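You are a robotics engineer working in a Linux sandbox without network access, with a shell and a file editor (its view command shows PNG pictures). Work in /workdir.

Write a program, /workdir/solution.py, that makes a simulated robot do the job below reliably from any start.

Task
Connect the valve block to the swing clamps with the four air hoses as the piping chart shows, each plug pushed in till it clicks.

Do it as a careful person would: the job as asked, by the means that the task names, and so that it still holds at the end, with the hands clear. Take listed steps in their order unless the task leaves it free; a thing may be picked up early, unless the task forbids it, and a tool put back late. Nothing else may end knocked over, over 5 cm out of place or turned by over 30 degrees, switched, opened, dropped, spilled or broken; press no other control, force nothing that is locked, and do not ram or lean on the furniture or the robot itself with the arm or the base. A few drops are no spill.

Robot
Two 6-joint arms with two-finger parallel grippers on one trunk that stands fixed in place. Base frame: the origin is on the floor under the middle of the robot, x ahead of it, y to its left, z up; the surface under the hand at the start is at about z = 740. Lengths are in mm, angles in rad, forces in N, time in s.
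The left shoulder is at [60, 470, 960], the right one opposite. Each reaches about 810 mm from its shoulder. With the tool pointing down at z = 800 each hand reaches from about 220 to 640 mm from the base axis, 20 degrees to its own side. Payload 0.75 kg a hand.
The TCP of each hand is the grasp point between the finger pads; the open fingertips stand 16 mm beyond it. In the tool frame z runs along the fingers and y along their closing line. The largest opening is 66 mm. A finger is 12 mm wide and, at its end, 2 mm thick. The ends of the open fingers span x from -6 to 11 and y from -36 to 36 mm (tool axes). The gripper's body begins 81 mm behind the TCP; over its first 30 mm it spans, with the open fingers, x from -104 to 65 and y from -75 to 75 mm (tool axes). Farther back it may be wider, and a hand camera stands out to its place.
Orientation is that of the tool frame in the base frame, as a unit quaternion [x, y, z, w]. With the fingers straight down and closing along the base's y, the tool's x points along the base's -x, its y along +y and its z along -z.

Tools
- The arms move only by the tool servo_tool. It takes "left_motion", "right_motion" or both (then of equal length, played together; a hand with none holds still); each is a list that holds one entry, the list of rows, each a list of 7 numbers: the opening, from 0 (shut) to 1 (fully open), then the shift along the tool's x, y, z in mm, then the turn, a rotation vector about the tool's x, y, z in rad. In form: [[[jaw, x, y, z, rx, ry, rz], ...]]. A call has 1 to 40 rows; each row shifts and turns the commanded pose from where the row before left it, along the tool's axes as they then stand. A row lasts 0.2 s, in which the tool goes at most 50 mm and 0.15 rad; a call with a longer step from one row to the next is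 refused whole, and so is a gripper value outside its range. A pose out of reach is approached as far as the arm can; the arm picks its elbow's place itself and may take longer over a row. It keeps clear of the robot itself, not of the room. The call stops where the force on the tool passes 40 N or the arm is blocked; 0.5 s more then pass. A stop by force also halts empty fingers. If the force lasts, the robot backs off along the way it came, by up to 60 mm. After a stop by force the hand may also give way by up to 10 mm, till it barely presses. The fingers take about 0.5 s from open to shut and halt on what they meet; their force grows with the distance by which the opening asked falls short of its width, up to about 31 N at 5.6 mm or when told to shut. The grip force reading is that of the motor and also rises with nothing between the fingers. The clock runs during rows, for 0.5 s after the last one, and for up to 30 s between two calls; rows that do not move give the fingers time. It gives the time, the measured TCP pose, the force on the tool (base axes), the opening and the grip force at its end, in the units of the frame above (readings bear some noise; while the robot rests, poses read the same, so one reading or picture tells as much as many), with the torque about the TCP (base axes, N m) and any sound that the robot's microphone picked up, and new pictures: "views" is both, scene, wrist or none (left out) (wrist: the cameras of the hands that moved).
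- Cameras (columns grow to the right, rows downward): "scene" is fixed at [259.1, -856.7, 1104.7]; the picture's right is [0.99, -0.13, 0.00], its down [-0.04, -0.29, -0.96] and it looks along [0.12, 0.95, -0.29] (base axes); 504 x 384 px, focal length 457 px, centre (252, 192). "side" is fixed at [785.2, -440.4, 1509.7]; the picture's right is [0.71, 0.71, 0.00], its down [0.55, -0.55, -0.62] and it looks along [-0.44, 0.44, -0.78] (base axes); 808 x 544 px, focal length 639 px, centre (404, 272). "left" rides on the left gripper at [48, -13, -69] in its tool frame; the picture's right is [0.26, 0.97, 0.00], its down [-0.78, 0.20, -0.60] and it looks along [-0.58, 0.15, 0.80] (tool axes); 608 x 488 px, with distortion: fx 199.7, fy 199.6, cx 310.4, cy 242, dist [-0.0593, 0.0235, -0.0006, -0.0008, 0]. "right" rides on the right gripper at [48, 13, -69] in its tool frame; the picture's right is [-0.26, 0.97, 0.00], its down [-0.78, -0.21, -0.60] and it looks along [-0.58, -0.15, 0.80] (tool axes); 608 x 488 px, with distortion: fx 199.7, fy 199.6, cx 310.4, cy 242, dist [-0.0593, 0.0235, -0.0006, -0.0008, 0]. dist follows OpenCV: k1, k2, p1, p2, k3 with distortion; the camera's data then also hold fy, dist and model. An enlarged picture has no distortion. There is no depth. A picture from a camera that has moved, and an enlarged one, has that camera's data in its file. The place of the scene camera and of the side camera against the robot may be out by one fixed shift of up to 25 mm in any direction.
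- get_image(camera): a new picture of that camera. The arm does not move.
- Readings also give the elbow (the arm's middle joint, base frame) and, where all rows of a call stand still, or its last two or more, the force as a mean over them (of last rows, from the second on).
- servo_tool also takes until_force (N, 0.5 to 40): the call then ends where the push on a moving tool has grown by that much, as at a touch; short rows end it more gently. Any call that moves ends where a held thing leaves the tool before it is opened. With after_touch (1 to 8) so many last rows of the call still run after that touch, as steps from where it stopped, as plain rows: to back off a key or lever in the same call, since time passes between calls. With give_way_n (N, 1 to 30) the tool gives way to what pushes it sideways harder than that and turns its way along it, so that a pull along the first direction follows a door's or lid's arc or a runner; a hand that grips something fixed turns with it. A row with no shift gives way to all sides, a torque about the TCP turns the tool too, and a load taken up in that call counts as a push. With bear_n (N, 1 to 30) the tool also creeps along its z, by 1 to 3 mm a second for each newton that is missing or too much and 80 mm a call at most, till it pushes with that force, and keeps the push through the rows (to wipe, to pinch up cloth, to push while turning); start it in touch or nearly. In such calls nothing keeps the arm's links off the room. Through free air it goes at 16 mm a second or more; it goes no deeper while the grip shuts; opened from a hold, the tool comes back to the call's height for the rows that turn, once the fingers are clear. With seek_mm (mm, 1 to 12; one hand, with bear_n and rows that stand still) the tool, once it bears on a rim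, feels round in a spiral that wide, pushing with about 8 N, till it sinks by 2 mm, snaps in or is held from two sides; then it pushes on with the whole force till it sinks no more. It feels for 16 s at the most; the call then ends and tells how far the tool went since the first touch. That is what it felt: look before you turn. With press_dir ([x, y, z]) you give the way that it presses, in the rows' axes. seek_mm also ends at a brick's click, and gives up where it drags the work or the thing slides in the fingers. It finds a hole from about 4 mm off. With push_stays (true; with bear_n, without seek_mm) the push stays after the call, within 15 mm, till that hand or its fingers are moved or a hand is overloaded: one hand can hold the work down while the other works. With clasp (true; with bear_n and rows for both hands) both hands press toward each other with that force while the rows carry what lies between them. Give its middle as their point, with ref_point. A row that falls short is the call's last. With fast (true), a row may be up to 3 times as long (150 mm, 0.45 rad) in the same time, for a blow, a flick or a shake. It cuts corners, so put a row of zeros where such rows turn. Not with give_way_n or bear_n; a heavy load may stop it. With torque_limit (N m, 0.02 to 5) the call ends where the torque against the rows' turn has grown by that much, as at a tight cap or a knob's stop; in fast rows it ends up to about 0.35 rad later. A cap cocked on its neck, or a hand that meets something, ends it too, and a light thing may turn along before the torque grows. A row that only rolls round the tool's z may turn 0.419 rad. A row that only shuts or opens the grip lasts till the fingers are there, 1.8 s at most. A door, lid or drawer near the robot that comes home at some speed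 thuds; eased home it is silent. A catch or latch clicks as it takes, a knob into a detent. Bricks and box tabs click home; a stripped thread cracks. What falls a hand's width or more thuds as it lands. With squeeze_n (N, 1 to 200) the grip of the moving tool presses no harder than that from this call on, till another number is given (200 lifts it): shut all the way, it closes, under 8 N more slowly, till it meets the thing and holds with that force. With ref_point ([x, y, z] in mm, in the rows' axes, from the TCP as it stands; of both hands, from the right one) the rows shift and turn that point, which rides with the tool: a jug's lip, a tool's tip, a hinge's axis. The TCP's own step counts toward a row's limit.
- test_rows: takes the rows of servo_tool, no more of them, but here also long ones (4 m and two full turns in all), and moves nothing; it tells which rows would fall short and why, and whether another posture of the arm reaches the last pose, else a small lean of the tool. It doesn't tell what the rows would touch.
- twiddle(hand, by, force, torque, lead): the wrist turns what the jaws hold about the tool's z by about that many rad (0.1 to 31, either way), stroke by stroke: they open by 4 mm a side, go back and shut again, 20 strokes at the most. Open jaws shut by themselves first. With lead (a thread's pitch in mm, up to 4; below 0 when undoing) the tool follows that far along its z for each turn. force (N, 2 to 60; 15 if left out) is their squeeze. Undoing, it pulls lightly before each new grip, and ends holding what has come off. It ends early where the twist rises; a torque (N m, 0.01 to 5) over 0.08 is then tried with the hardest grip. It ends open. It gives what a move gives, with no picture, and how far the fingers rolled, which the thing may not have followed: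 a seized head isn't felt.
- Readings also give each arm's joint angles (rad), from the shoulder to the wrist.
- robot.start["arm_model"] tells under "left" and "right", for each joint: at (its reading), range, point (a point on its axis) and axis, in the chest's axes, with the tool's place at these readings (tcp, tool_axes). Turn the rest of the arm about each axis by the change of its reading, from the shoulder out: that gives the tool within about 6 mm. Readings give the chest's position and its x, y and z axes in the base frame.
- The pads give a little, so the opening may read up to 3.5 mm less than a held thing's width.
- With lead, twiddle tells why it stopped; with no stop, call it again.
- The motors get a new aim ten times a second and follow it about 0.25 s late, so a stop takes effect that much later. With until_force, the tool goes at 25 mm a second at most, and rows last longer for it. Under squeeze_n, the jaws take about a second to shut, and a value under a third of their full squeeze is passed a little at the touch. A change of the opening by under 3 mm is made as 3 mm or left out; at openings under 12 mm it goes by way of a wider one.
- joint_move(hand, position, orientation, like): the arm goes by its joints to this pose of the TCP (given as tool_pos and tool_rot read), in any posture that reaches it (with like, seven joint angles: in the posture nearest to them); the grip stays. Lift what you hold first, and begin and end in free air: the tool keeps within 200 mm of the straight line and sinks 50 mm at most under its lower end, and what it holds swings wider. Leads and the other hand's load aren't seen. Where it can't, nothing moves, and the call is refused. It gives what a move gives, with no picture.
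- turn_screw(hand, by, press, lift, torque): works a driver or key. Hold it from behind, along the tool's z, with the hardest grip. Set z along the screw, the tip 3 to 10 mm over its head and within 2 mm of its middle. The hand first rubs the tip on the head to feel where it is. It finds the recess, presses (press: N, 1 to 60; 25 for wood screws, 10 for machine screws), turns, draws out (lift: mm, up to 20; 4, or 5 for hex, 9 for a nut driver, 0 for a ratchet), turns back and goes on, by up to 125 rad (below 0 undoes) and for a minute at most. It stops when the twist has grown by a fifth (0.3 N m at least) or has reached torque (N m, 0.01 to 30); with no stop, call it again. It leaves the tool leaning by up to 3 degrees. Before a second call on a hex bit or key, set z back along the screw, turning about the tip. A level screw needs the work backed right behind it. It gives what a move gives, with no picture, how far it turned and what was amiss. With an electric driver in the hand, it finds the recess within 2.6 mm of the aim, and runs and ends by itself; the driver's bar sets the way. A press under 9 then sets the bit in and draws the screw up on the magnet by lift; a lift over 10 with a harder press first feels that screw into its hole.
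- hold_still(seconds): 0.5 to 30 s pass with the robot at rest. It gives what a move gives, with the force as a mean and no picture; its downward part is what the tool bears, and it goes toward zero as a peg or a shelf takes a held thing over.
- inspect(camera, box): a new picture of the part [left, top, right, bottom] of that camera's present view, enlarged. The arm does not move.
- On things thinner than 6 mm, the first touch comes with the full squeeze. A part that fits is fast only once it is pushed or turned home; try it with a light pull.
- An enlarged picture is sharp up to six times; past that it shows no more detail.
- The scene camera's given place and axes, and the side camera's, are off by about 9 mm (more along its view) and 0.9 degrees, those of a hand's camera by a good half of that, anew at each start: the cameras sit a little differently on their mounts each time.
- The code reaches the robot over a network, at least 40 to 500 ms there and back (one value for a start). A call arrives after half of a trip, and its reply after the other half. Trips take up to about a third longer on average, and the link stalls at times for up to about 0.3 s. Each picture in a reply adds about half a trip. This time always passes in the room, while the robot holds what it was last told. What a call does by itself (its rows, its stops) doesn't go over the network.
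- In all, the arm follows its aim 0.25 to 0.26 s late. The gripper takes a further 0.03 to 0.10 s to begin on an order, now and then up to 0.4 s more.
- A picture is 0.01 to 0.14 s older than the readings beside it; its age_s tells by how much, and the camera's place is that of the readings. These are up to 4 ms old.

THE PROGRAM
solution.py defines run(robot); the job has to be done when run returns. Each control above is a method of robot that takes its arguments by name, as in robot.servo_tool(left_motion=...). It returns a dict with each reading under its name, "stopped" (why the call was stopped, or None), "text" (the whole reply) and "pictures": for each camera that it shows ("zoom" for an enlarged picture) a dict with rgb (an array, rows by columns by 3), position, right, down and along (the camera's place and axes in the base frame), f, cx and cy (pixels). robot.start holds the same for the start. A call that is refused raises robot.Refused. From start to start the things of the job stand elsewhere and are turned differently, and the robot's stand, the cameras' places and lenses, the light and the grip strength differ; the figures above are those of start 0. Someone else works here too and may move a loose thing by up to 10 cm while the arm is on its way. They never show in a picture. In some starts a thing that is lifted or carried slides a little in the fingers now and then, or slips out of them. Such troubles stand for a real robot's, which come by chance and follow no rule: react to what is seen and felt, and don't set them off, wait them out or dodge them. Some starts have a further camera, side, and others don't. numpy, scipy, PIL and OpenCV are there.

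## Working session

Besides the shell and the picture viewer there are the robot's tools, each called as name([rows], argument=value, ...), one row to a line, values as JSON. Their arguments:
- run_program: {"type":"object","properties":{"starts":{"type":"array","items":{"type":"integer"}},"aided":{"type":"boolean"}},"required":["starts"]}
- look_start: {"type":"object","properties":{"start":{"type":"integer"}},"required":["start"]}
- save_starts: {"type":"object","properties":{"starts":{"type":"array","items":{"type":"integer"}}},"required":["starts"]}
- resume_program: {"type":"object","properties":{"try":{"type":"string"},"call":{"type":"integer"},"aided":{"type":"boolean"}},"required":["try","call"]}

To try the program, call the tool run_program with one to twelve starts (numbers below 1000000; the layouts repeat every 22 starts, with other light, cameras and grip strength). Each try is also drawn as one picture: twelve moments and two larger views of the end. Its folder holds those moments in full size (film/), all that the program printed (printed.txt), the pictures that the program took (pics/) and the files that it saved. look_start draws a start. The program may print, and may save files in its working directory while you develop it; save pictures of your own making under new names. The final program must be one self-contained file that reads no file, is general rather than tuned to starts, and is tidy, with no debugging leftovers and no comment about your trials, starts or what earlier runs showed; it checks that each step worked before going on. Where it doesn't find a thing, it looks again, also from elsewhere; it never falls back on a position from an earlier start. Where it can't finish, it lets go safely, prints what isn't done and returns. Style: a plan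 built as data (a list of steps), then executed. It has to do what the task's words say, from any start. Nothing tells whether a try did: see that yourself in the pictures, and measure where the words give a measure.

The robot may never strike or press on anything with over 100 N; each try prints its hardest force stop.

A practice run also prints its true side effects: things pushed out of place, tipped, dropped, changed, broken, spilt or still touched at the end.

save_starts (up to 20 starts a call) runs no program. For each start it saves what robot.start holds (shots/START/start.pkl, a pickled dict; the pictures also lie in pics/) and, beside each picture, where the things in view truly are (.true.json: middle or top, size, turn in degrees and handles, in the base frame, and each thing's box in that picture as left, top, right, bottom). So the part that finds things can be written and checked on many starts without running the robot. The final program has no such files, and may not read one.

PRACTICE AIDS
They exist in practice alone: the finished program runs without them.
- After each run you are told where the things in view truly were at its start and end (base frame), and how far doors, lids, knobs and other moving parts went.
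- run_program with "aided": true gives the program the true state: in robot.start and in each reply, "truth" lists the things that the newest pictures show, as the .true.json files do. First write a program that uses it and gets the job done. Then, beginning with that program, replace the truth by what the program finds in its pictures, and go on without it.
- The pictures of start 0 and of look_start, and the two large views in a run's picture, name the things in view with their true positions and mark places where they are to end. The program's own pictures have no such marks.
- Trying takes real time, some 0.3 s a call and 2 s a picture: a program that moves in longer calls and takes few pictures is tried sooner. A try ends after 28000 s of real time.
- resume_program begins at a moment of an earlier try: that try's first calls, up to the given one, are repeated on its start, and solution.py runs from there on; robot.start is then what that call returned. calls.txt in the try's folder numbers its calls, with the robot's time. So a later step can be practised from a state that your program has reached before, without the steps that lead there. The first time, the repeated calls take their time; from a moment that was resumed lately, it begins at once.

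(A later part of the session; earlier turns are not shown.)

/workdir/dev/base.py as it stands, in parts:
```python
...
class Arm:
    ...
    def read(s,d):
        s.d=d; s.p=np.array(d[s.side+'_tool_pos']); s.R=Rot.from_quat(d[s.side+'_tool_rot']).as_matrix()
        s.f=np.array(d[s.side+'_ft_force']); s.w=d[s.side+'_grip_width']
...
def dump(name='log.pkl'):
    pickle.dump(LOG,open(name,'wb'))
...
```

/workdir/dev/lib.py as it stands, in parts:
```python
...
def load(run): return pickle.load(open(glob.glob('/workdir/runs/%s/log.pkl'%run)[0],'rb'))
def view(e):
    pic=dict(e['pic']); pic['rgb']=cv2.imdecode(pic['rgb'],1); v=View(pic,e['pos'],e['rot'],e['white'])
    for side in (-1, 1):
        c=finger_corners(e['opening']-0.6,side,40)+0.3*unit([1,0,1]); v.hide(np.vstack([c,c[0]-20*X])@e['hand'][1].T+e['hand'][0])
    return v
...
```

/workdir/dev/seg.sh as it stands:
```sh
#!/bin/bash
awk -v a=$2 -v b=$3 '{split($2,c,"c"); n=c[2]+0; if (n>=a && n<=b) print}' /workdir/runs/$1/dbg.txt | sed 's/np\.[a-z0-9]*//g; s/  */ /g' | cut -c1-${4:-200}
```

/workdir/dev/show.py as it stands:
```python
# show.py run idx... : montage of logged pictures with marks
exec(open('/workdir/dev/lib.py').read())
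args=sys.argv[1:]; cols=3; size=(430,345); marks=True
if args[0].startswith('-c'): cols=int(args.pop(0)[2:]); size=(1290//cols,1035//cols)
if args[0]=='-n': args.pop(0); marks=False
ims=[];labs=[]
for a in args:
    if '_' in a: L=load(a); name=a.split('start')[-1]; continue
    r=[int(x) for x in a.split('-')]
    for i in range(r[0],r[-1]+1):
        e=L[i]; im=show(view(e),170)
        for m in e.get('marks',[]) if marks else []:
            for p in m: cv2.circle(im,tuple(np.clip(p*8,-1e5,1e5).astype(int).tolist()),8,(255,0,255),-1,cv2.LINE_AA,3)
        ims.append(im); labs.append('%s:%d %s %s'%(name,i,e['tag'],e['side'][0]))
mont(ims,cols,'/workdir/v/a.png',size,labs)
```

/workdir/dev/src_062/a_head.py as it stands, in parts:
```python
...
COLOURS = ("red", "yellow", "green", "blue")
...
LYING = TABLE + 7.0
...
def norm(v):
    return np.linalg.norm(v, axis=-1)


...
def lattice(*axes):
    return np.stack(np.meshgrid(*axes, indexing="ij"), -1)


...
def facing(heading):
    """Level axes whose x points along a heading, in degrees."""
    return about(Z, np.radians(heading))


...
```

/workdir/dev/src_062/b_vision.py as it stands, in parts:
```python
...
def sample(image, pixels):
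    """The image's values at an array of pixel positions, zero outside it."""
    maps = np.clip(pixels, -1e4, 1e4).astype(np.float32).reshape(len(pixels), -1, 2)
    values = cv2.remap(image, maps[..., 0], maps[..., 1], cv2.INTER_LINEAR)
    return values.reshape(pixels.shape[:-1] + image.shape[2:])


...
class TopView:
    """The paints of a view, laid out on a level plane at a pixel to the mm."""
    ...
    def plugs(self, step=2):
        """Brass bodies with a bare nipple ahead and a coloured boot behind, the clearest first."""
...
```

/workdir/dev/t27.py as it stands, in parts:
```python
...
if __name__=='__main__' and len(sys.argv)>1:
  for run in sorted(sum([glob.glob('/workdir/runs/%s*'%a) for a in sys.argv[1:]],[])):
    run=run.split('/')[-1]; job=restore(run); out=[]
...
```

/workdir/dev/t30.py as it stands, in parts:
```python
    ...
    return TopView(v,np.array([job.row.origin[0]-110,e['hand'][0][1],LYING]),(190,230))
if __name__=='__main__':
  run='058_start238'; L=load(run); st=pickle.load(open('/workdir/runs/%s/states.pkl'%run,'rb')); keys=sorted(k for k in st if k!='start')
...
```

View /workdir/v/a.png

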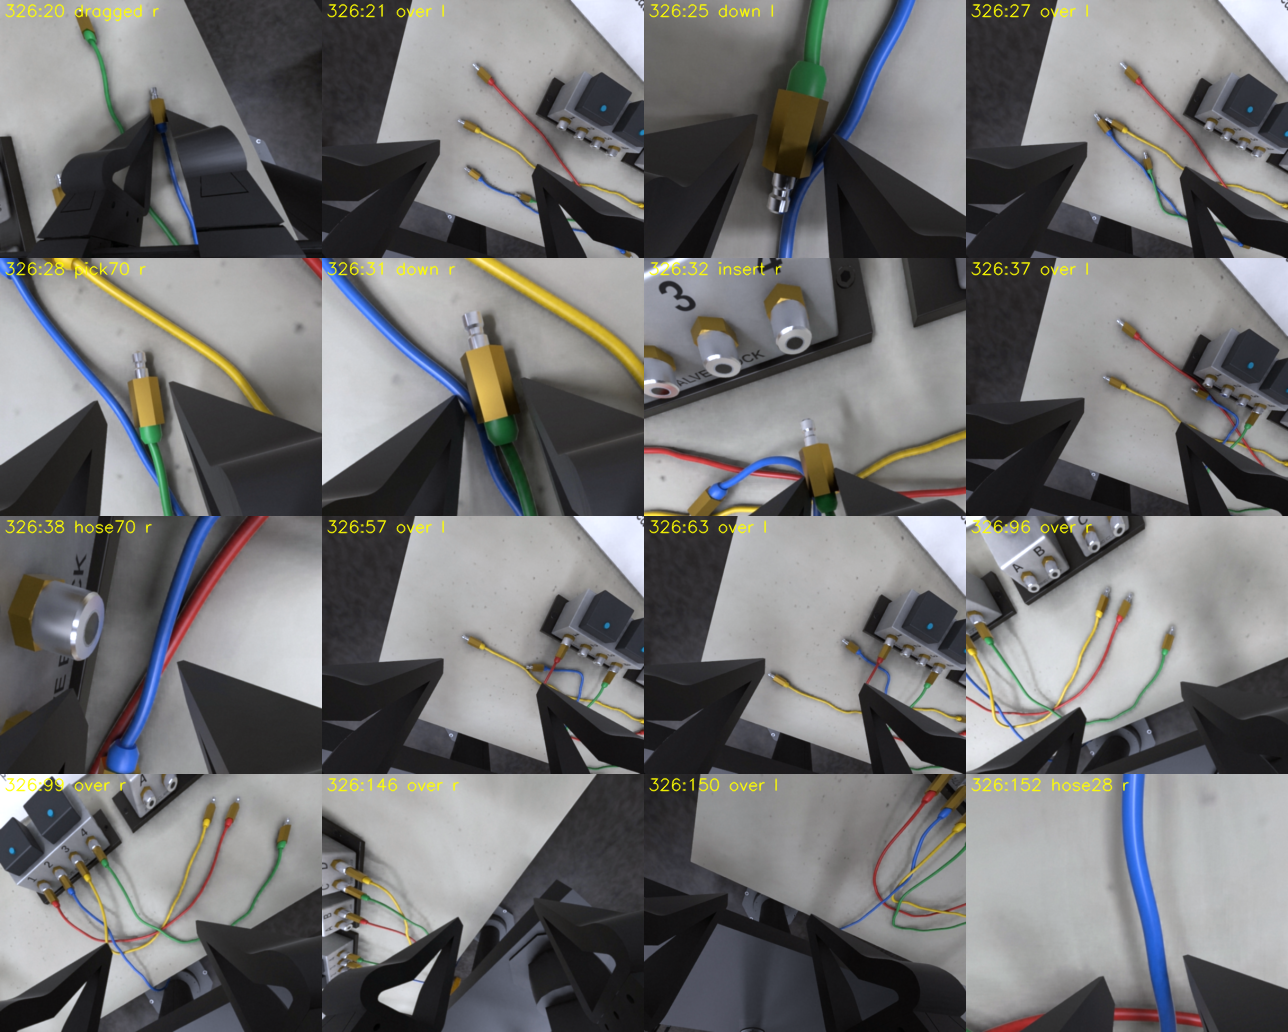

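```bash
cd /workdir; cat dev/lib.py; cat dev/src/c_arm.py | sed -n 1,186p
```

```text
import sys,glob,pickle,json,time; sys.path.insert(0,'/workdir/dev')
for _f in sorted(glob.glob('/workdir/dev/src/[a-z]_*.py')): exec(compile(open(_f).read(),_f,'exec'))
from mont import mont
np.set_printoptions(precision=2,suppress=True,linewidth=170)
def load(run): return pickle.load(open(glob.glob('/workdir/runs/%s/log.pkl'%run)[0],'rb'))
def view(e):
    pic=dict(e['pic']); pic['rgb']=cv2.imdecode(pic['rgb'],1); v=View(pic,e['pos'],e['rot'],e['white'])
    for side in (-1, 1):
        c=finger_corners(e['opening']-0.6,side,40)+0.3*unit([1,0,1]); v.hide(np.vstack([c,c[0]-20*X])@e['hand'][1].T+e['hand'][0])
    return v
def show(v,g=150): return np.ascontiguousarray(np.clip(v.image[...,::-1]*g,0,255).astype(np.uint8))

def drawn(*a): pass
def note(*a): print(*a)
def tag(t): pass
# ---------------------------------------------------------------- the arms

class Arm:
    """One arm with its hand and camera. Its poses are corrected for the joints' zero errors."""

    def __init__(self, robot, side):
        self.robot, self.side, self.sign = robot, side, 1 if side == "left" else -1
        model = robot.start["arm_model"][side]
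        shoulder, elbow, wrist = np.array(model["point"])[[1, 3, 5]]
        self.shoulder = shoulder + robot.start["chest position"]
        self.upper, self.fore = norm(elbow - shoulder), norm(wrist - elbow)
        self.hand = norm(model["tcp"] - wrist) * Z + FINGERTIP
        self.zero_error, self.lead, self.load = np.zeros(6), np.zeros(6), np.zeros(6)
        self.heading, self.jaw, self.clicks, self.hitch = 180.0 * self.sign, FULL_OPENING, 0, None
        self.take(robot.start)
        self.command = self.read_pose
        self.lens = robot.start["pictures"][side]
        pos, rot = self.read_pose
        self.mount = ((self.lens["position"] - pos) @ rot,
                      turn(rotvec_of(rot.T @ np.c_[self.lens["right"], self.lens["down"], self.lens["along"]])))
        self.white = np.ones(3)

    def joints(self, pos, rot):
        """Swing, dip, elbow bend and the three wrist angles that give a fingertip pose."""
        reach = pos - rot @ self.hand - self.shoulder
        span, swing = norm(reach), np.arctan2(reach[..., 1], reach[..., 0])
        bend = np.arccos(np.clip((span ** 2 - self.upper ** 2 - self.fore ** 2) / (2 * self.upper * self.fore), -1, 1))
        dip = -np.arcsin(reach[..., 2] / span) - np.arctan2(np.sin(bend), self.upper / self.fore + np.cos(bend))
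        wrist = np.swapaxes(about(Z, swing) @ about(Y, dip + bend + np.pi / 2), -1, -2) @ rot
        return np.stack([swing, dip, bend, np.arctan2(wrist[..., 1, 2], wrist[..., 0, 2]),
                         np.arccos(np.clip(wrist[..., 2, 2], -1, 1)),
                         np.arctan2(wrist[..., 2, 1], -wrist[..., 2, 0])], -1)

    def pose(self, joints):
        """The fingertip pose that these joint angles give."""
        swing, dip, bend, twist, tilt, spin = np.moveaxis(joints, -1, 0)
        upper = about(Z, swing) @ about(Y, dip + np.pi / 2)
        fore = upper @ about(Y, bend)
        rot = fore @ about(Z, twist) @ about(Y, tilt) @ about(Z, spin)
        return self.shoulder + self.upper * upper[..., 2] + self.fore * fore[..., 2] + rot @ self.hand, rot

    def readings_for(self, path):
        return self.joints(path[:, :3], attitude(path)) - self.zero_error

    def joint_room(self, path):
        """How far, in rad, the joints stay from their limits along a path; below 0 it can't be done."""
        joints = self.readings_for(path)
        if np.abs(np.diff(joints, axis=0)).max(initial=0) > 0.9:
            return -1.0
        return np.minimum(joints - JOINT_LOW, JOINT_HIGH - joints).min()

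    def take(self, reply):
        """Take in the readings of a reply."""
        rot = Rotation.from_quat(reply[self.side + "_tool_rot"]).as_matrix()
        self.read_pose = (reply[self.side + "_tool_pos"] + rot @ FINGERTIP, rot)
        self.reading = self.joints(*self.read_pose)
        self.opening, self.force = reply[self.side + "_grip_width"], np.array(reply[self.side + "_ft_force"])
        self.locate()

    def locate(self):
        self.pos, self.rot = self.pose(self.reading + self.zero_error)
        self.stance = stance_of(self.pos, self.rot, self.heading)

    def rows_through(self, poses, step, swing=0.145):
        """servo_tool rows that take the commanded pose through these fingertip poses."""
        rows, (pos, rot) = [], self.command
        tcp = pos - rot @ FINGERTIP
        for pos, goal in poses:
            shift, rotation = pos - goal @ FINGERTIP - tcp, rotvec_of(rot.T @ goal)
            count = int(max(norm(shift) / step, norm(rotation) / swing)) + 1
            for _ in range(count):
                rows.append([self.jaw / FULL_OPENING, *(shift @ rot / count).tolist(), *(rotation / count).tolist()])
                rot = rot @ turn(rotation / count)
            tcp = tcp + shift
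        return rows

    def can_follow(self, stances):
        """Whether the arm can go through these stances, by its joints and by the robot's own test."""
        stances = [self.stance, *stances]
        if self.joint_room(trace(stances)) < min(0.0, self.joint_room(self.stance[None])) - 0.03:
            return False
        path = trace(stances, 150.0, 20.0)[:40]
        rows = self.rows_through(map(self.pose, self.readings_for(path)), 1000.0, 3.0)
        try:
            return "every row is in reach" in self.robot.test_rows(**{self.side + "_motion": [rows]})
        except self.robot.Refused:
            return False

    def start_afresh(self):
        """Take it that the robot now holds the pose that the hand has got to."""
        self.command, self.lead, self.load = self.read_pose, np.zeros(6), np.zeros(6)

    def play(self, rows):
        """Run the rows and rest for a moment. Tells whether they ran to their end."""
        rows = rows + [[self.jaw / FULL_OPENING] + [0.0] * 6]
        for first in range(0, len(rows), 40):
            try:
                reply = self.robot.servo_tool(**{self.side + "_motion": [rows[first:first + 40]]})
            except self.robot.Refused:
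                self.hitch = "the move was refused"
            else:
                self.take(reply)
                self.hitch = reply["stopped"]
                self.clicks += any(sound in str(reply.get("heard")) for sound in ("snap", "click"))
            if self.hitch:
                self.start_afresh()
                return False
        return True

    def move(self, *stances, step=40.0, force=NONE, learn=1.0):
        """Go through the stances, allowing for the joints' sag and play, and end pushing with force.

        learn is the share of the remaining error that is put down to sag; 0 where the hand touches.
        """
        path = trace([self.stance, *stances], max(step, 10.0))
        goals = self.readings_for(path)
        slack = np.clip((self.joints(*self.command) - self.reading - self.lead - self.load) / JOINT_PLAY, -1, 1)
        pos, _ = self.pose(goals[-1] + np.vstack([np.zeros(6), 1e-4 * np.eye(6)]))
        self.load = (pos[1:] - pos[0]) / 1e-4 @ np.asarray(force) / JOINT_STIFFNESS
        commands, moved = [], np.zeros(6)
        for goal, travel in zip(goals, np.diff(goals, axis=0, prepend=[self.reading])):
            share = ramp(np.abs(travel), 0, 1e-3)
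            slack, moved = slack + share * (np.sign(travel) - slack), np.maximum(moved, share)
            commands.append(self.pose(goal + self.lead + self.load + slack * JOINT_PLAY))
        rows = self.rows_through(commands, step + 9 * (step > 9))
        self.command, self.heading = commands[-1], path[-1, 3]
        if not self.play(rows):
            return False
        asked, felt = np.cross(self.pos - self.shoulder, [force, -self.force])[:, 2]
        gave_up = abs(asked) > SWING_TORQUE / 2 and felt / asked < 0.4
        if gave_up or norm(self.pos - path[-1, :3]) > 25:
            note('   !! afresh', gave_up, self.stance - path[-1]) #DBG
            self.start_afresh()
            return False
        self.lead += learn * moved * np.clip(goals[-1] - self.reading, -0.03, 0.03)
        return True

    def bearable(self, force):
        """This force, turned along the arm as far as needed to spare the weak swing joint; its x stays."""
        lever = self.pos - self.shoulder
        torque = np.cross(lever, force)[2]
        return force - (torque - np.clip(torque, -SWING_TORQUE, SWING_TORQUE)) / lever[0] * Y

    def go(self, *stances, **options):
        """A move that has to run freely."""
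        if not self.move(*stances, **options):
            raise Setback(f"the {self.side} arm did not get through: {self.hitch or 'it fell short'}")

    def grip(self, opening):
        self.jaw = opening
        self.play([[opening / FULL_OPENING] + [0.0] * 6] * 2)

    def look(self, points):
        """An enlarged picture of the part of the hand camera's view in which these points lie."""
        pos, rot = self.pos + self.rot @ self.mount[0], self.rot @ self.mount[1]
        local = (np.reshape(points, (-1, 3)) - pos) @ rot
        flat = local[:, :2] / np.maximum(local[:, 2:], 0.4 * norm(local)[:, None])
        radius = norm(flat)[:, None] ** 2
        flat = flat * (1 + radius * np.polyval(self.lens["dist"][1::-1], np.minimum(radius, 2.5)))
        size = np.array(self.lens["rgb"].shape[1::-1])
        pixels = np.clip(flat * self.lens["f"] + [self.lens["cx"], self.lens["cy"]], 0, size)
        half = size / 2 * max(1 / 6, *np.ptp(pixels, axis=0) / size)
        middle = np.clip((pixels.min(0) + pixels.max(0)) / 2, half, size - half)
        box = np.r_[middle - half, middle + half].round().astype(int).tolist()
        try:
            view = View(self.robot.inspect(camera=self.side, box=box)["pictures"]["zoom"], pos, rot, self.white)
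        except self.robot.Refused:
            raise Setback(f"the {self.side} camera gives no picture") from None
        for side in (-1, 1):
            corners = finger_corners(self.opening - 0.6, side, 40) + 0.3 * unit([1, 0, 1])
            view.hide(np.vstack([corners, corners[0] - 20 * X]) @ self.rot.T + self.pos)
        return view

    def calibrate_camera(self):
        """Measure the table's colour and the camera's place from a picture of the open fingers."""
        self.white = np.ones(3)
        view = self.look(self.pos + lattice([-25, 50], [-55, 55], [0]).reshape(-1, 3) @ self.rot.T)
        lit = view.image.reshape(-1, 3)
        self.white = np.median(lit[lit.mean(1) > 0.6 * np.percentile(lit.mean(1), 85)], 0)
        view.image /= np.float32(self.white)
        view.hidden[:] = 0
        view.pos, view.rot = self.mount
        fit = find_fingers(view, self.opening)
        if fit.share > 0.7:
            self.mount = ((view.pos - fit.pos) @ fit.rot, fit.rot.T @ view.rot)
        return fit.share
```

```bash
cd /workdir; cat dev/src/e_insert.py; ls runs | tail -60 | tr '\n' ' '; df -h /workdir | tail -1
```

```text
# ---------------------------------------------------------------- plugging in

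PLUG_WIDTHS, BOOT_WIDTHS, HOSE_WIDTHS = (11.0, 15.8), (7.5, 11.0), (1.5, 7.5)
AIM_OFFSET = 1.0 * Z
SEARCH_PATTERN = [(0, 0), (0, 0), (0, -1.8), (0, 1.8), (0, -3.2), (1.8, 0), (-1.8, 0), (0, 3.2)]
# Under a steady push the plug is rocked free: by forces along y and z, and by tilts toward y and z
ROCKING = [(0, -1, 0, 0), (0, 4, 0, 0), (0, 0, 0, 3), (0, 0, 0, -3), (0, 6, 0, 0), (0, -3, 0, 0), (0, 0, 3, 0),
           (0, 0, -3, 0), (4, 0, 0, 0), (-4, 0, 0, 0)]


class Insertion:
    """Steers a plug into a port by the hand's camera, and pushes it home."""

    def __init__(self, arm, row, port, nominal, behind=0.0):
        self.arm, self.port, self.nominal = arm, port, nominal
        self.bore, self.axes = row.port(port), row.axes
        rot = attitude(np.r_[0, 0, 0, 0, nominal[4], 0]).T
        self.held = Fit(rot @ ((HEX_LENGTH / 2 + behind) * X - HOLD), rot, 0, 0)

    def nipple(self):
        """The nipple's tip in the hand's axes."""
        return self.held.pos + NIPPLE_LENGTH * self.held.rot[:, 0]

    def tip(self):
        """The nipple's tip from the port's mouth; x is its depth."""
        return (self.arm.pos + self.arm.rot @ self.nipple() - self.bore) @ self.axes

    def inside(self, depth):
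        """Whether the nipple is this deep in the bore, rather than beside the port."""
        return self.tip()[0] > depth and norm(self.tip()[1:]) < 5

    def steer(self, tip, force=NONE, tilt=(0, 0), **options):
        """Bring the tip to this place, with the plug in line with the port. Tells whether the arm ran freely."""
        rot = attitude(self.nominal)
        rot = turn(np.cross(rot @ self.held.rot[:, 0], unit(self.axes @ [1, *np.radians(tilt)]))) @ rot
        stance = stance_of(self.bore + self.axes @ tip - rot @ self.nipple(), rot, self.nominal[3])
        free = self.arm.move(stance, force=self.arm.bearable(self.axes @ force), **options)
        note(' steer', np.array(tip), force, tilt, self.tip(), self.arm.clicks, free, self.arm.force) #DBG
        if self.arm.opening < BOOT_WIDTHS[0]:
            raise Setback("the plug has slipped out of the fingers")
        return free

    def measure(self):
        """Find the plug in the fingers, and the port, in one picture."""
        arm = self.arm
        pos, rot = arm.pos + arm.rot @ self.held.pos, arm.rot @ self.held.rot
        tag('insert') #DBG
        view = arm.look(np.vstack([box_around(pos - 10 * rot[:, 0], 17), box_around(self.bore, 14)]))
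        plug, port = find_plug(view, pos, rot), find_port(view, self.bore - AIM_OFFSET, self.axes)
        if plug.share < 0.4:
            raise Setback("the plug sits askew in the fingers")
        self.held = plug._replace(pos=(plug.pos - arm.pos) @ arm.rot, rot=arm.rot.T @ plug.rot)
        held = self.held; note('held', held.pos, 'pitch %.1f yaw %.1f' % (np.degrees(np.arctan2(held.rot[2, 0], held.rot[0, 0])), np.degrees(held.rot[1, 0])), 'share %.2f' % held.share, 'w', arm.opening, self.tip()) #DBG
        note('bore', port and port.pos, port and port.pos + AIM_OFFSET - self.bore, port and 'share %.2f' % port.share) #DBG
        if port:
            self.bore = port.pos + AIM_OFFSET

    def enter(self):
        """Home in on the bore and feel the nipple into it."""
        self.measure()
        for gap in STAND_OFFS[1:]:
            self.steer(-gap * X, step=gap / 2)
            self.measure()
        for miss in SEARCH_PATTERN:
            self.steer(-6 * X, step=3, learn=0.5)
            self.measure()
            for depth in (-3.5, -1):
                self.steer([depth, *miss], step=2, learn=0.3)
            for depth, force in ((2.5, 3), (5, 7)):
                self.steer([depth, *miss], force * X, step=2, learn=0)
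            note('in 5', self.tip()) #DBG
            if self.inside(3):
                self.steer(self.tip() + X, 13 * X - Z, step=8, learn=0)
            if self.inside(HALF_IN - 3):
                return
            self.steer([-4, *self.tip()[1:]], step=4, learn=0)
        self.steer(-20 * X, step=6, learn=0)
        raise Setback(f"the plug does not find its way into port {self.port}")

    def push(self, rising, steady, slipping=np.inf):
        """Push with the rising forces, rock the plug under the steady ones, and tell whether it has clicked home.

        Past the depth given as slipping, only the fingers move.
        """
        clicks = self.arm.clicks
        for force, (y, z, *tilt) in [*itertools.product(rising, ROCKING[:1]), *itertools.product(steady, ROCKING)]:
            free = self.steer(self.tip() + X, (force, y, z), tilt, step=8, learn=0)
            note('push', (force, y, z, *tilt)) #DBG
            if self.arm.clicks > clicks or not free or self.tip()[0] > slipping:
                break
        self.steer(self.tip(), 2 * X, step=8, learn=0)
        return self.arm.clicks > clicks and self.holds()

    def holds(self):
        """Try the plug with a light pull, and press it to its stop again."""
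        depth = self.tip()[0]
        self.steer(self.tip() - X, -2 * X, step=5, learn=0)
        drawn_out = depth - self.tip()[0]
        self.steer(self.tip() + X, 15 * X, step=5, learn=0)
        self.steer(self.tip(), 2 * X, step=5, learn=0)
        note('pull %.1f' % drawn_out) #DBG
        tag('seated'); self.arm.look(box_around(self.bore - 10 * X, 20)) #DBG
        return drawn_out < 2.5

    def push_by_hexagon(self):
        """Tells whether the plug is home; else it sits half in the port and takes more force than the grip gives."""
        return self.push([18], [20, 21.5], NIPPLE_LENGTH + 1)

    def get_behind(self):
        """Take the plug in the port behind its hexagon, where the fingers can't slip. Tells whether that worked."""
        shoulder, sightings = self.axes[:, 0] * (HALF_IN - NIPPLE_LENGTH) - AIM_OFFSET, []
        for above in (28, 12, 0):
            self.steer((HALF_IN - 2) * X + above * about(X, np.radians(self.nominal[5])) @ Z, step=8, learn=0.7)
            tag('behind') #DBG
            plug = find_plug(self.arm.look(box_around(self.bore - 18 * X, 26)), self.bore + shoulder, self.axes)
            note('behind', plug.pos - shoulder - self.bore, 'share %.2f' % plug.share) #DBG
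            if plug.share < 0.5:
                return False
            sightings.append(plug.pos - shoulder)
            self.bore = np.median(sightings, 0)
        self.steer((HALF_IN - 2) * X, step=3, learn=0.5)
        self.arm.grip(0.0)
        note('width', self.arm.opening) #DBG
        return BOOT_WIDTHS[0] < self.arm.opening < PLUG_WIDTHS[1]
052_start109 052_start110 053_start111 053_start112 053_start113 053_start114 053_start115 053_start116 053_start117 053_start118 053_start119 053_start120 053_start121 054_start200 054_start201 054_start202 054_start203 054_start204 054_start205 054_start206 054_start207 054_start208 054_start209 054_start210 055_start211 055_start212 055_start213 055_start214 055_start215 055_start216 055_start217 055_start218 055_start219 055_start220 055_start221 056_start212 056_start216 057_start212 058_start234 058_start235 058_start236 058_start237 058_start238 058_start239 058_start240 058_start241 058_start242 058_start243 058_start244 059_start238 060_start238 061_start238 062_start256 062_start258 062_start260 062_start262 062_start278 062_start282 062_start304 062_start326 /dev/vda        252G  9.8G   72G  13% /
```

```bash
cd /workdir; cat > dev/t31.py <<'EOF'
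import sys; args=sys.argv[1:]; sys.argv=sys.argv[:1]
exec(open('/workdir/dev/t30.py').read().split("if __name__")[0])
def beside(top, plug, xs=np.arange(-15,7,3), ys=(8,10,12)):
    out=np.zeros(4)
    for side in (-1,1):
        pts=plug.pos[:2]+lattice(xs,side*np.array(ys)).reshape(-1,2)@facing(plug.heading)[:2,:2].T
        m=sample(top.masks,(pts-top.points[0,0,:2]-0.5)[None,:,::-1])[0].mean(0)[1:5]
        out=np.maximum(out,m)
    out[COLOURS.index(plug.colour)]=0
    return out
if __name__=='__main__':
  res=[]
  for run in sorted(sum([glob.glob('/workdir/runs/%s*'%a) for a in args],[])):
    run=run.split('/')[-1]
    try: L=load(run)
    except Exception: continue
    for i,e in enumerate(L):
        if e['tag']=='pick70' and i+3<len(L) and L[i+3]['tag']=='down':
            pos=L[i+3]['hand'][0].copy(); pos[2]=LYING
            row=[]; plug=None
            for k in (0,1):
                top=TopView(view(L[i+k]),pos,(40,40)); ps=[p for p in top.plugs(1) if norm(p.pos-pos)<14]
                row.append(beside(top,ps[0]) if ps else np.zeros(4)); plug=plug or (ps and ps[0])
            sv=[]
            j=i-1
            while plug and L[j]['tag']=='over':
                top=TopView(view(L[j]),pos,(40,40)); ps=[p for p in top.plugs() if norm(p.pos-pos)<16 and p.colour==plug.colour]
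                if ps: sv.append((round(float(ps[0].score),2),round(float(beside(top,ps[0]).max()),2)))
                j-=1
            res.append((run,i,plug and plug.colour,row,sv,L[i+4]['tag'] if i+4<len(L) else ''))
  pickle.dump(res,open('/workdir/v/beside.pkl','wb'))
  print(len(res))
  for r in res:
    if max(r[3][0].max(),r[3][1].max(),*[s[1] for s in r[4]])>0.12: print(r[0],r[1],r[2],'70:',r[3][0],'28:',r[3][1],r[4],r[5])
EOF
time python3 dev/t31.py 054 055 058 062
```

```text
204
058_start234 23 blue 70: [0.   0.06 0.   0.  ] 28: [0.   0.12 0.   0.  ] [(0.87, 0.05)] insert
058_start235 91 green 70: [0.  0.1 0.  0. ] 28: [0.   0.09 0.   0.  ] [(0.73, 0.28)] insert
058_start237 27 red 70: [0.   0.06 0.   0.  ] 28: [0.   0.15 0.   0.  ] [(0.98, 0.06)] dragged
058_start238 16 blue 70: [0.   0.08 0.   0.  ] 28: [0.   0.05 0.   0.  ] [(0.83, 0.19)] dragged
058_start238 23 green 70: [0.   0.03 0.   0.3 ] 28: [0.   0.05 0.   0.27] [(0.64, 0.06), (0.49, 0.23)] dragged
058_start238 29 green 70: [0.   0.04 0.   0.56] 28: [0.   0.05 0.   0.55] [(0.87, 0.73)] insert
058_start238 68 blue 70: [0.   0.05 0.6  0.  ] 28: [0.   0.06 0.53 0.  ] [(0.49, 0.01), (0.87, 0.38), (0.63, 0.16), (0.83, 0.26), (0.56, 0.23)] insert
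058_start239 66 blue 70: [0.   0.03 0.   0.  ] 28: [0.   0.05 0.   0.  ] [(0.95, 0.13)] insert
058_start240 78 red 70: [0.   0.11 0.31 0.  ] 28: [0.   0.22 0.23 0.  ] [(0.94, 0.29)] insert
058_start241 69 blue 70: [0.   0.15 0.   0.  ] 28: [0.   0.19 0.   0.  ] [(0.88, 0.07)] insert
058_start241 79 red 70: [0.   0.09 0.   0.  ] 28: [0.   0.13 0.   0.  ] [(0.98, 0.03)] insert
058_start242 57 blue 70: [0.   0.14 0.23 0.  ] 28: [0.   0.14 0.23 0.  ] [(0.79, 0.45)] insert
058_start242 69 red 70: [0.   0.32 0.   0.  ] 28: [0.   0.32 0.   0.  ] [(0.53, 0.47), (0.69, 0.3)] insert
058_start242 86 green 70: [0.   0.23 0.   0.61] 28: [0.   0.2  0.   0.62] [(0.73, 0.22)] insert
058_start244 23 blue 70: [0.   0.14 0.   0.  ] 28: [0.   0.13 0.   0.  ] [(0.95, 0.08)] insert
058_start244 80 red 70: [0.   0.18 0.   0.  ] 28: [0.   0.13 0.   0.  ] [(0.96, 0.04)] insert
058_start244 106 green 70: [0.   0.05 0.   0.  ] 28: [0.   0.14 0.   0.  ] [(0.96, 0.07)] insert
062_start256 84 blue 70: [0.   0.03 0.   0.  ] 28: [0.   0.13 0.   0.  ] [(0.74, 0.06)] insert
062_start256 117 green 70: [0.   0.25 0.   0.  ] 28: [0.   0.26 0.   0.  ] [(0.69, 0.22)] insert
062_start260 21 green 70: [0.   0.07 0.   0.21] 28: [0.   0.08 0.   0.28] [(0.76, 0.15)] dragged
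062_start260 27 green 70: [0.   0.03 0.   0.36] 28: [0.   0.07 0.   0.35] [(0.88, 0.48)] insert
062_start260 89 blue 70: [0.  0.1 0.  0. ] 28: [0.   0.15 0.   0.  ] [(0.67, 0.27)] over
062_start260 94 blue 70: [0.   0.17 0.2  0.  ] 28: [0.   0.19 0.37 0.  ] [(0.68, 0.24)] insert
062_start260 169 blue 70: [0.64 0.04 0.   0.  ] 28: [0.56 0.03 0.   0.  ] [(0.44, 0.64), (0.75, 0.83)] insert
062_start262 85 red 70: [0.   0.11 0.68 0.  ] 28: [0.   0.18 0.65 0.  ] [(0.92, 0.55)] insert
062_start278 159 yellow 70: [0.   0.   0.36 0.  ] 28: [0.   0.   0.35 0.  ] [(0.98, 0.41)] dragged
062_start282 17 blue 70: [0.   0.06 0.   0.  ] 28: [0.   0.07 0.   0.  ] [(0.86, 0.21)] dragged
062_start282 23 green 70: [0.   0.03 0.   0.26] 28: [0.   0.02 0.   0.19] [(0.79, 0.18)] dragged
062_start282 29 green 70: [0.   0.03 0.   0.36] 28: [0.   0.08 0.   0.3 ] [(0.78, 0.43)] insert
062_start282 53 blue 70: [0.   0.26 0.   0.  ] 28: [0.   0.09 0.   0.  ] [] dragged
062_start282 81 blue 70: [0.   0.02 0.   0.  ] 28: [0.   0.01 0.   0.  ] [(0.8, 0.22)] insert
062_start304 21 green 70: [0.   0.03 0.   0.25] 28: [0.   0.02 0.   0.15] [(0.65, 0.1)] dragged
062_start304 81 blue 70: [0.   0.18 0.   0.  ] 28: [0.   0.16 0.   0.  ] [(0.57, 0.03), (0.97, 0.07), (0.46, 0.06), (0.65, 0.04)] dragged
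062_start304 87 blue 70: [0.   0.03 0.41 0.  ] 28: [0.   0.07 0.36 0.  ] [(0.94, 0.31)] insert
062_start304 100 red 70: [0.   0.78 0.   0.  ] 28: [0.   0.73 0.   0.  ] [(0.64, 0.22), (0.55, 0.59), (0.47, 0.47), (0.55, 0.74)] insert
062_start326 16 blue 70: [0.   0.05 0.   0.  ] 28: [0.   0.05 0.   0.  ] [(0.8, 0.25)] dragged
062_start326 22 green 70: [0.   0.02 0.   0.24] 28: [0.   0.02 0.   0.26] [(0.78, 0.06)] dragged
062_start326 28 green 70: [0.   0.04 0.   0.24] 28: [0.   0.05 0.   0.29] [(0.89, 0.57)] insert
real	0m46.488s
user	0m45.296s
sys	0m0.747s
```

```bash
cd /workdir; python3 dev/show.py -c6 -n 058_start238 26 27 32 33 71 72 058_start240 81 82 058_start242 60 61 72 73 89 90 062_start256 120 121 062_start260 30 31 97 98 172 173 062_start262 88 89 062_start278 162 163 062_start282 32 33 062_start304 24 25 90 91  062_start326 25 26
```

```text
(no output)
```

View /workdir/v/a.png

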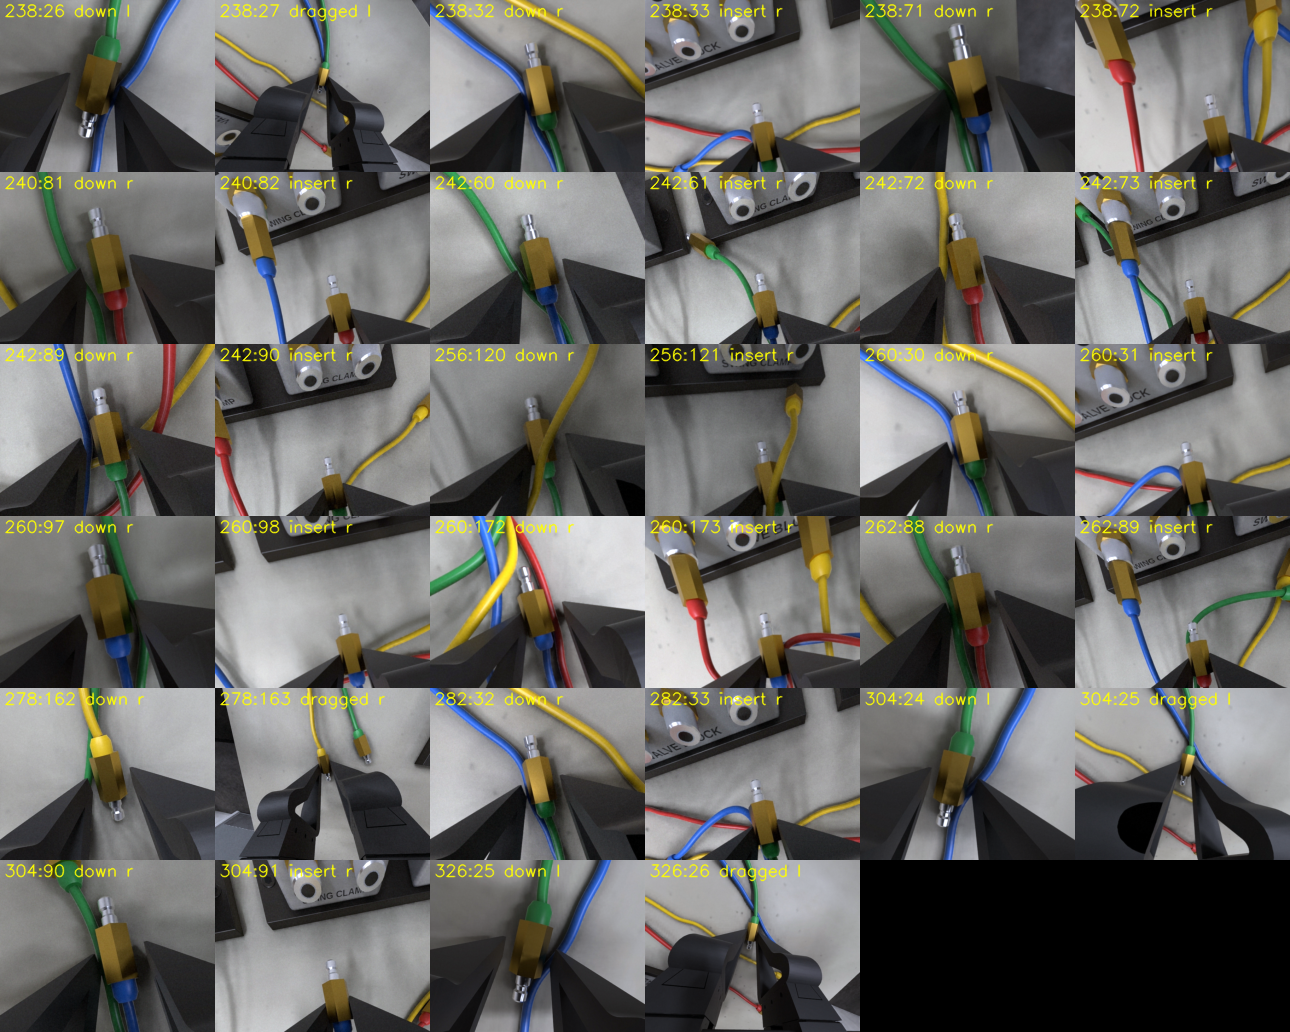

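```bash
cd /workdir; dev/seg.sh 062_start326 659 720 180 | grep -v over; python3 dev/show.py -c3 -n 062_start326 151-153 160-162; grep -n "^c67[0-5] " runs/062_start326/replies.txt | cut -c1-700
```

```text
[909 c659 p150] ===== A blue
[909 c659 p150] holds [(array([298.2, -81.7]), 0.98), (array([256.2, -79.7]), 0.96), (array([248.2, -89.7]), 1.0), (array([308.2, -86.4]), 0.98), (array([250.2, -80.4]), 0.97), (ar
[915 c663 p150] stage right 6.3 Grasp(heading=-180, pitch=0, roll=0) Find(pos=array([298.2, -81.7, 743. ]), heading=0, colour='blue', score=0.97829974) [ 442.7 -203.3 741.5 -180. 0
[922 c667 p151] hose 70.0 [298.2 -81.7 743. ] [(array([288.2, -95.7]), 1.0), (array([299.2, -96.7]), 1.0)]
[925 c669 p152] hose 28.0 [299.2 -96.7 743. ] [(array([293.2, -93.7]), 1.0), (array([285.2, -92.7]), 1.0), (array([316.2, -95.7]), 1.0), (array([308.2, -94.7]), 1.0)]
[929 c671 p152] down [ 0.4 -1.2 2.3 0. 0.1 0.1]
[931 c673 p153] width 0.0 [-0.4 1.2 2.2 0. -0.1 -0.1]
[933 c674 p153] SETBACK connect a clamp port the fingers did not close on the hose alone
[965 c703 p161] ===== A blue
[965 c703 p161] holds [(array([260.2, -80.8]), 0.95), (array([257.2, -82.9]), 0.95), (array([247.2, -89.7]), 1.0), (array([303.2, -85.9]), 0.96), (array([302.2, -81.8]), 0.99), (ar
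[971 c707 p161] stage right 6.4 Grasp(heading=-186, pitch=0, roll=0) Find(pos=array([260.2, -80.8, 743. ]), heading=174, colour='blue', score=0.9549593) [ 406.7 -202.8 741.5 -186. 
[979 c711 p162] hose 70.0 [260.2 -80.8 743. ] [(array([272.2, -93.8]), 0.99), (array([245.2, -83.8]), 0.99), (array([263.2, -90.8]), 0.98), (array([253.2, -86.8]), 0.97)]
[981 c713 p163] hose 28.0 [253.2 -86.8 743. ] [(array([248.2, -84.8]), 0.99), (array([268.2, -91.8]), 0.99), (array([257.2, -87.8]), 0.98), (array([239.2, -81.8]), 0.97)]
[986 c715 p163] down [-0.8 2. 2. 0. -0.1 -0.1]
[987 c717 p164] width 1.2 [-0.5 1.8 2. -0.1 -0. -0.1]
[990 c718 p164] SETBACK connect a clamp port the fingers did not close on the hose alone
670:c670 servo_tool t: 928.1 | left_tool_pos: [324.8, 422.3, 1017.0] | left_tool_rot: [0.861, 0.504, 0.05, -0.03] | left_ft_force: [0.4, -1.5, -0.8] | left_moment: [-0.05, -0.03, 0.06] | left_grip_width: 66.0 | left_grip_force: 0.0 | left_joint angles: [0.262, -0.307, 0.0, 2.04, -0.115, 1.381, -1.801] | left_elbow: [27.1, 479.2, 1263.9] | right_tool_pos: [305.6, -91.4, 759.3] | right_tool_rot: [0.001, 1.0, 0.019, -0.003] | right_ft_force: [1.8, 0.0, 2.9] | right_moment: [-0.13, 0.0, 0.13] | right_grip_width: 23.6 | right_grip_force: 0.1 | right_joint angles: [0.983, 0.642, 0.0, 1.684, 0.04, 0.789, 0.956] | right_elbow: [185.9, -281.1, 1165.0] | right joints allow a turn about the tool's z of
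671:c671 servo_tool t: 929.6 | left_tool_pos: [324.9, 422.3, 1017.2] | left_tool_rot: [0.861, 0.504, 0.05, -0.03] | left_ft_force: [0.3, -0.1, -1.3] | left_moment: [-0.02, -0.07, 0.02] | left_grip_width: 66.0 | left_grip_force: 0.0 | left_joint angles: [0.262, -0.307, 0.0, 2.039, -0.115, 1.381, -1.801] | left_elbow: [27.1, 479.2, 1263.9] | right_tool_pos: [304.8, -92.4, 756.7] | right_tool_rot: [0.002, 1.0, 0.018, -0.005] | right_ft_force: [0.7, -1.3, 11.9] | right_moment: [0.07, 0.12, 0.12] | right_grip_width: 23.2 | right_grip_force: 0.1 | right_joint angles: [0.983, 0.648, 0.0, 1.686, 0.038, 0.787, 0.958] | right_elbow: [187.1, -279.7, 1163.0] | right joints allow a turn about the tool's 
672:c672 inspect 3.10 times; it has an f, cx and cy of its own
673:c673 servo_tool t: 931.5 | left_tool_pos: [325.0, 422.4, 1017.4] | left_tool_rot: [0.861, 0.505, 0.051, -0.029] | left_ft_force: [1.8, -0.4, -1.8] | left_mean force: [0.42, -0.61, -1.44] | left_moment: [-0.07, -0.09, 0.06] | left_grip_width: 66.0 | left_grip_force: 0.1 | left_joint angles: [0.262, -0.307, 0.0, 2.039, -0.115, 1.381, -1.801] | left_elbow: [27.1, 479.2, 1263.9] | right_tool_pos: [304.0, -90.1, 756.7] | right_tool_rot: [0.002, 1.0, 0.02, -0.003] | right_ft_force: [0.6, -0.1, 10.4] | right_mean force: [0.62, -0.53, 10.67] | right_moment: [0.0, 0.11, 0.09] | right_grip_width: 0.0 | right_grip_force: 31.4 | right_joint angles: [0.988, 0.648, 0.0, 1.684, 0.04, 0.782, 0.962] | ri
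674:c674 servo_tool t: 933.8 | left_tool_pos: [324.9, 422.7, 1017.8] | left_tool_rot: [0.861, 0.505, 0.051, -0.029] | left_ft_force: [1.5, -0.6, -1.7] | left_mean force: [0.7, -0.88, -1.13] | left_moment: [-0.03, -0.03, 0.1] | left_grip_width: 66.0 | left_grip_force: 0.1 | left_joint angles: [0.262, -0.307, 0.0, 2.039, -0.115, 1.381, -1.801] | left_elbow: [27.1, 479.2, 1263.9] | right_tool_pos: [304.4, -89.4, 757.3] | right_tool_rot: [0.003, 1.0, 0.022, -0.004] | right_ft_force: [0.9, 2.3, 1.4] | right_mean force: [1.07, 2.09, 0.61] | right_moment: [-0.13, 0.03, -0.03] | right_grip_width: 24.0 | right_grip_force: 0.1 | right_joint angles: [0.986, 0.646, 0.0, 1.684, 0.044, 0.778, 0.962] | rig
675:c675 servo_tool t: 935.5 | left_tool_pos: [324.9, 422.7, 1017.9] | left_tool_rot: [0.861, 0.505, 0.051, -0.029] | left_ft_force: [0.3, -1.1, -1.6] | left_moment: [-0.02, -0.04, 0.06] | left_grip_width: 66.0 | left_grip_force: 0.0 | left_joint angles: [0.262, -0.307, 0.0, 2.039, -0.115, 1.381, -1.801] | left_elbow: [27.1, 479.2, 1263.9] | right_tool_pos: [304.6, -89.0, 783.7] | right_tool_rot: [0.002, 1.0, 0.021, -0.004] | right_ft_force: [0.7, -0.4, -3.7] | right_moment: [0.1, -0.05, 0.05] | right_grip_width: 24.0 | right_grip_force: 0.0 | right_joint angles: [0.986, 0.59, 0.0, 1.677, 0.042, 0.843, 0.963] | right_elbow: [178.8, -288.8, 1175.9] | right joints allow a turn about the tool's
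```

View /workdir/v/a.png

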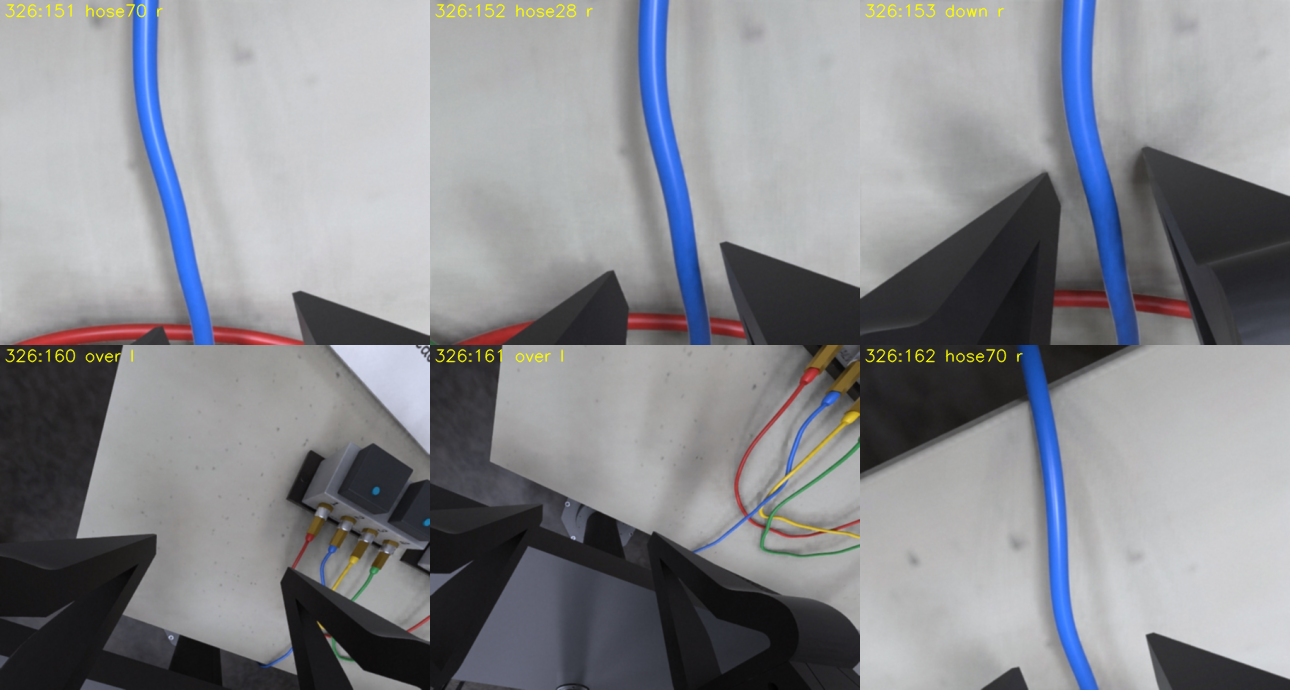

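```bash
cd /workdir; cat > dev/t32.py <<'EOF'
import sys; args2=sys.argv[1:]; sys.argv=sys.argv[:1]
exec(open('/workdir/dev/t31.py').read().split("if __name__")[0])
def patch(top,plug):
    pts=plug.pos[:2]+lattice(np.arange(-40,41),np.arange(-25,26))@facing(plug.heading)[:2,:2].T
    return sample(top.masks,(pts-top.points[0,0,:2]-0.5)[...,::-1])
res=[]
for run in sorted(sum([glob.glob('/workdir/runs/%s*'%a) for a in args2],[])):
    run=run.split('/')[-1]
    try: L=load(run)
    except Exception: continue
    for i,e in enumerate(L):
        if e['tag']=='pick70' and i+3<len(L) and L[i+3]['tag']=='down':
            pos=L[i+3]['hand'][0].copy(); pos[2]=LYING
            top=TopView(view(e),pos,(60,60)); ps=[p for p in top.plugs(1) if norm(p.pos-pos)<14]
            if not ps: continue
            plug=ps[0]; close=patch(top,plug); sv=[]; j=i-1
            while L[j]['tag']=='over':
                top=TopView(view(L[j]),pos,(70,70)); ps=[p for p in top.plugs() if norm(p.pos-pos)<18 and p.colour==plug.colour]
                if ps: sv.append((float(ps[0].score),patch(top,ps[0]).astype(np.float16)))
                j-=1
            res.append((run,i,plug.colour,close.astype(np.float16),sv))
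pickle.dump(res,open('/workdir/v/beside.pkl','wb')); print(len(res))
EOF
time python3 dev/t32.py 052 053 058 062
cat > dev/t33.py <<'EOF'
import pickle,numpy as np
COL=("red","yellow","green","blue"); res=pickle.load(open('/workdir/v/beside.pkl','rb'))
np.set_printoptions(precision=2,suppress=True)
def share(p,col,x0,x1,y0,y1):
    p=p.astype(float)[40+x0:41+x1,:,1:5]
    s=np.maximum(p[:,25+y0:26+y1].mean((0,1)),p[:,25-y1:26-y0].mean((0,1))); s[COL.index(col)]=0; return s
rows=[]
for run,i,col,close,sv in res:
    c=share(close,col,-10,10,9,13)
    if not sv: continue
    best=max(sv,key=lambda s:s[0])
    a=share(best[1],col,-18,26,6,15); b=np.max([share(s[1],col,-18,26,6,15) for s in sv],0)
    rows.append((c.max(),run,i,col,c,a,b))
rows.sort(key=lambda r:-r[0])
for r in rows:
    if r[0]>0.1 or r[5].max()>0.12 or r[5][[0,2,3]].max()>0.02: print(r[1],r[2],r[3],r[4],r[5],r[6])
print(len(rows))
EOF
python3 dev/t33.py
```

```text
Traceback (most recent call last):
  File "/workdir/dev/t32.py", line 2, in <module>
    exec(open('/workdir/dev/t31.py').read().split("if __name__")[0])
    ~~~~^^^^^^^^^^^^^^^^^^^^^^^^^^^^^^^^^^^^^^^^^^^^^^^^^^^^^^^^^^^^
  File "<string>", line 2
    exec(open('/workdir/dev/t30.py').read().split("
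                                                  ^
SyntaxError: unterminated string literal (detected at line 2)

real	0m0.060s
user	0m0.031s
sys	0m0.009s
Traceback (most recent call last):
  File "/workdir/dev/t33.py", line 8, in <module>
    for run,i,col,close,sv in res:
        ^^^^^^^^^^^^^^^^^^
ValueError: too many values to unpack (expected 5)
```

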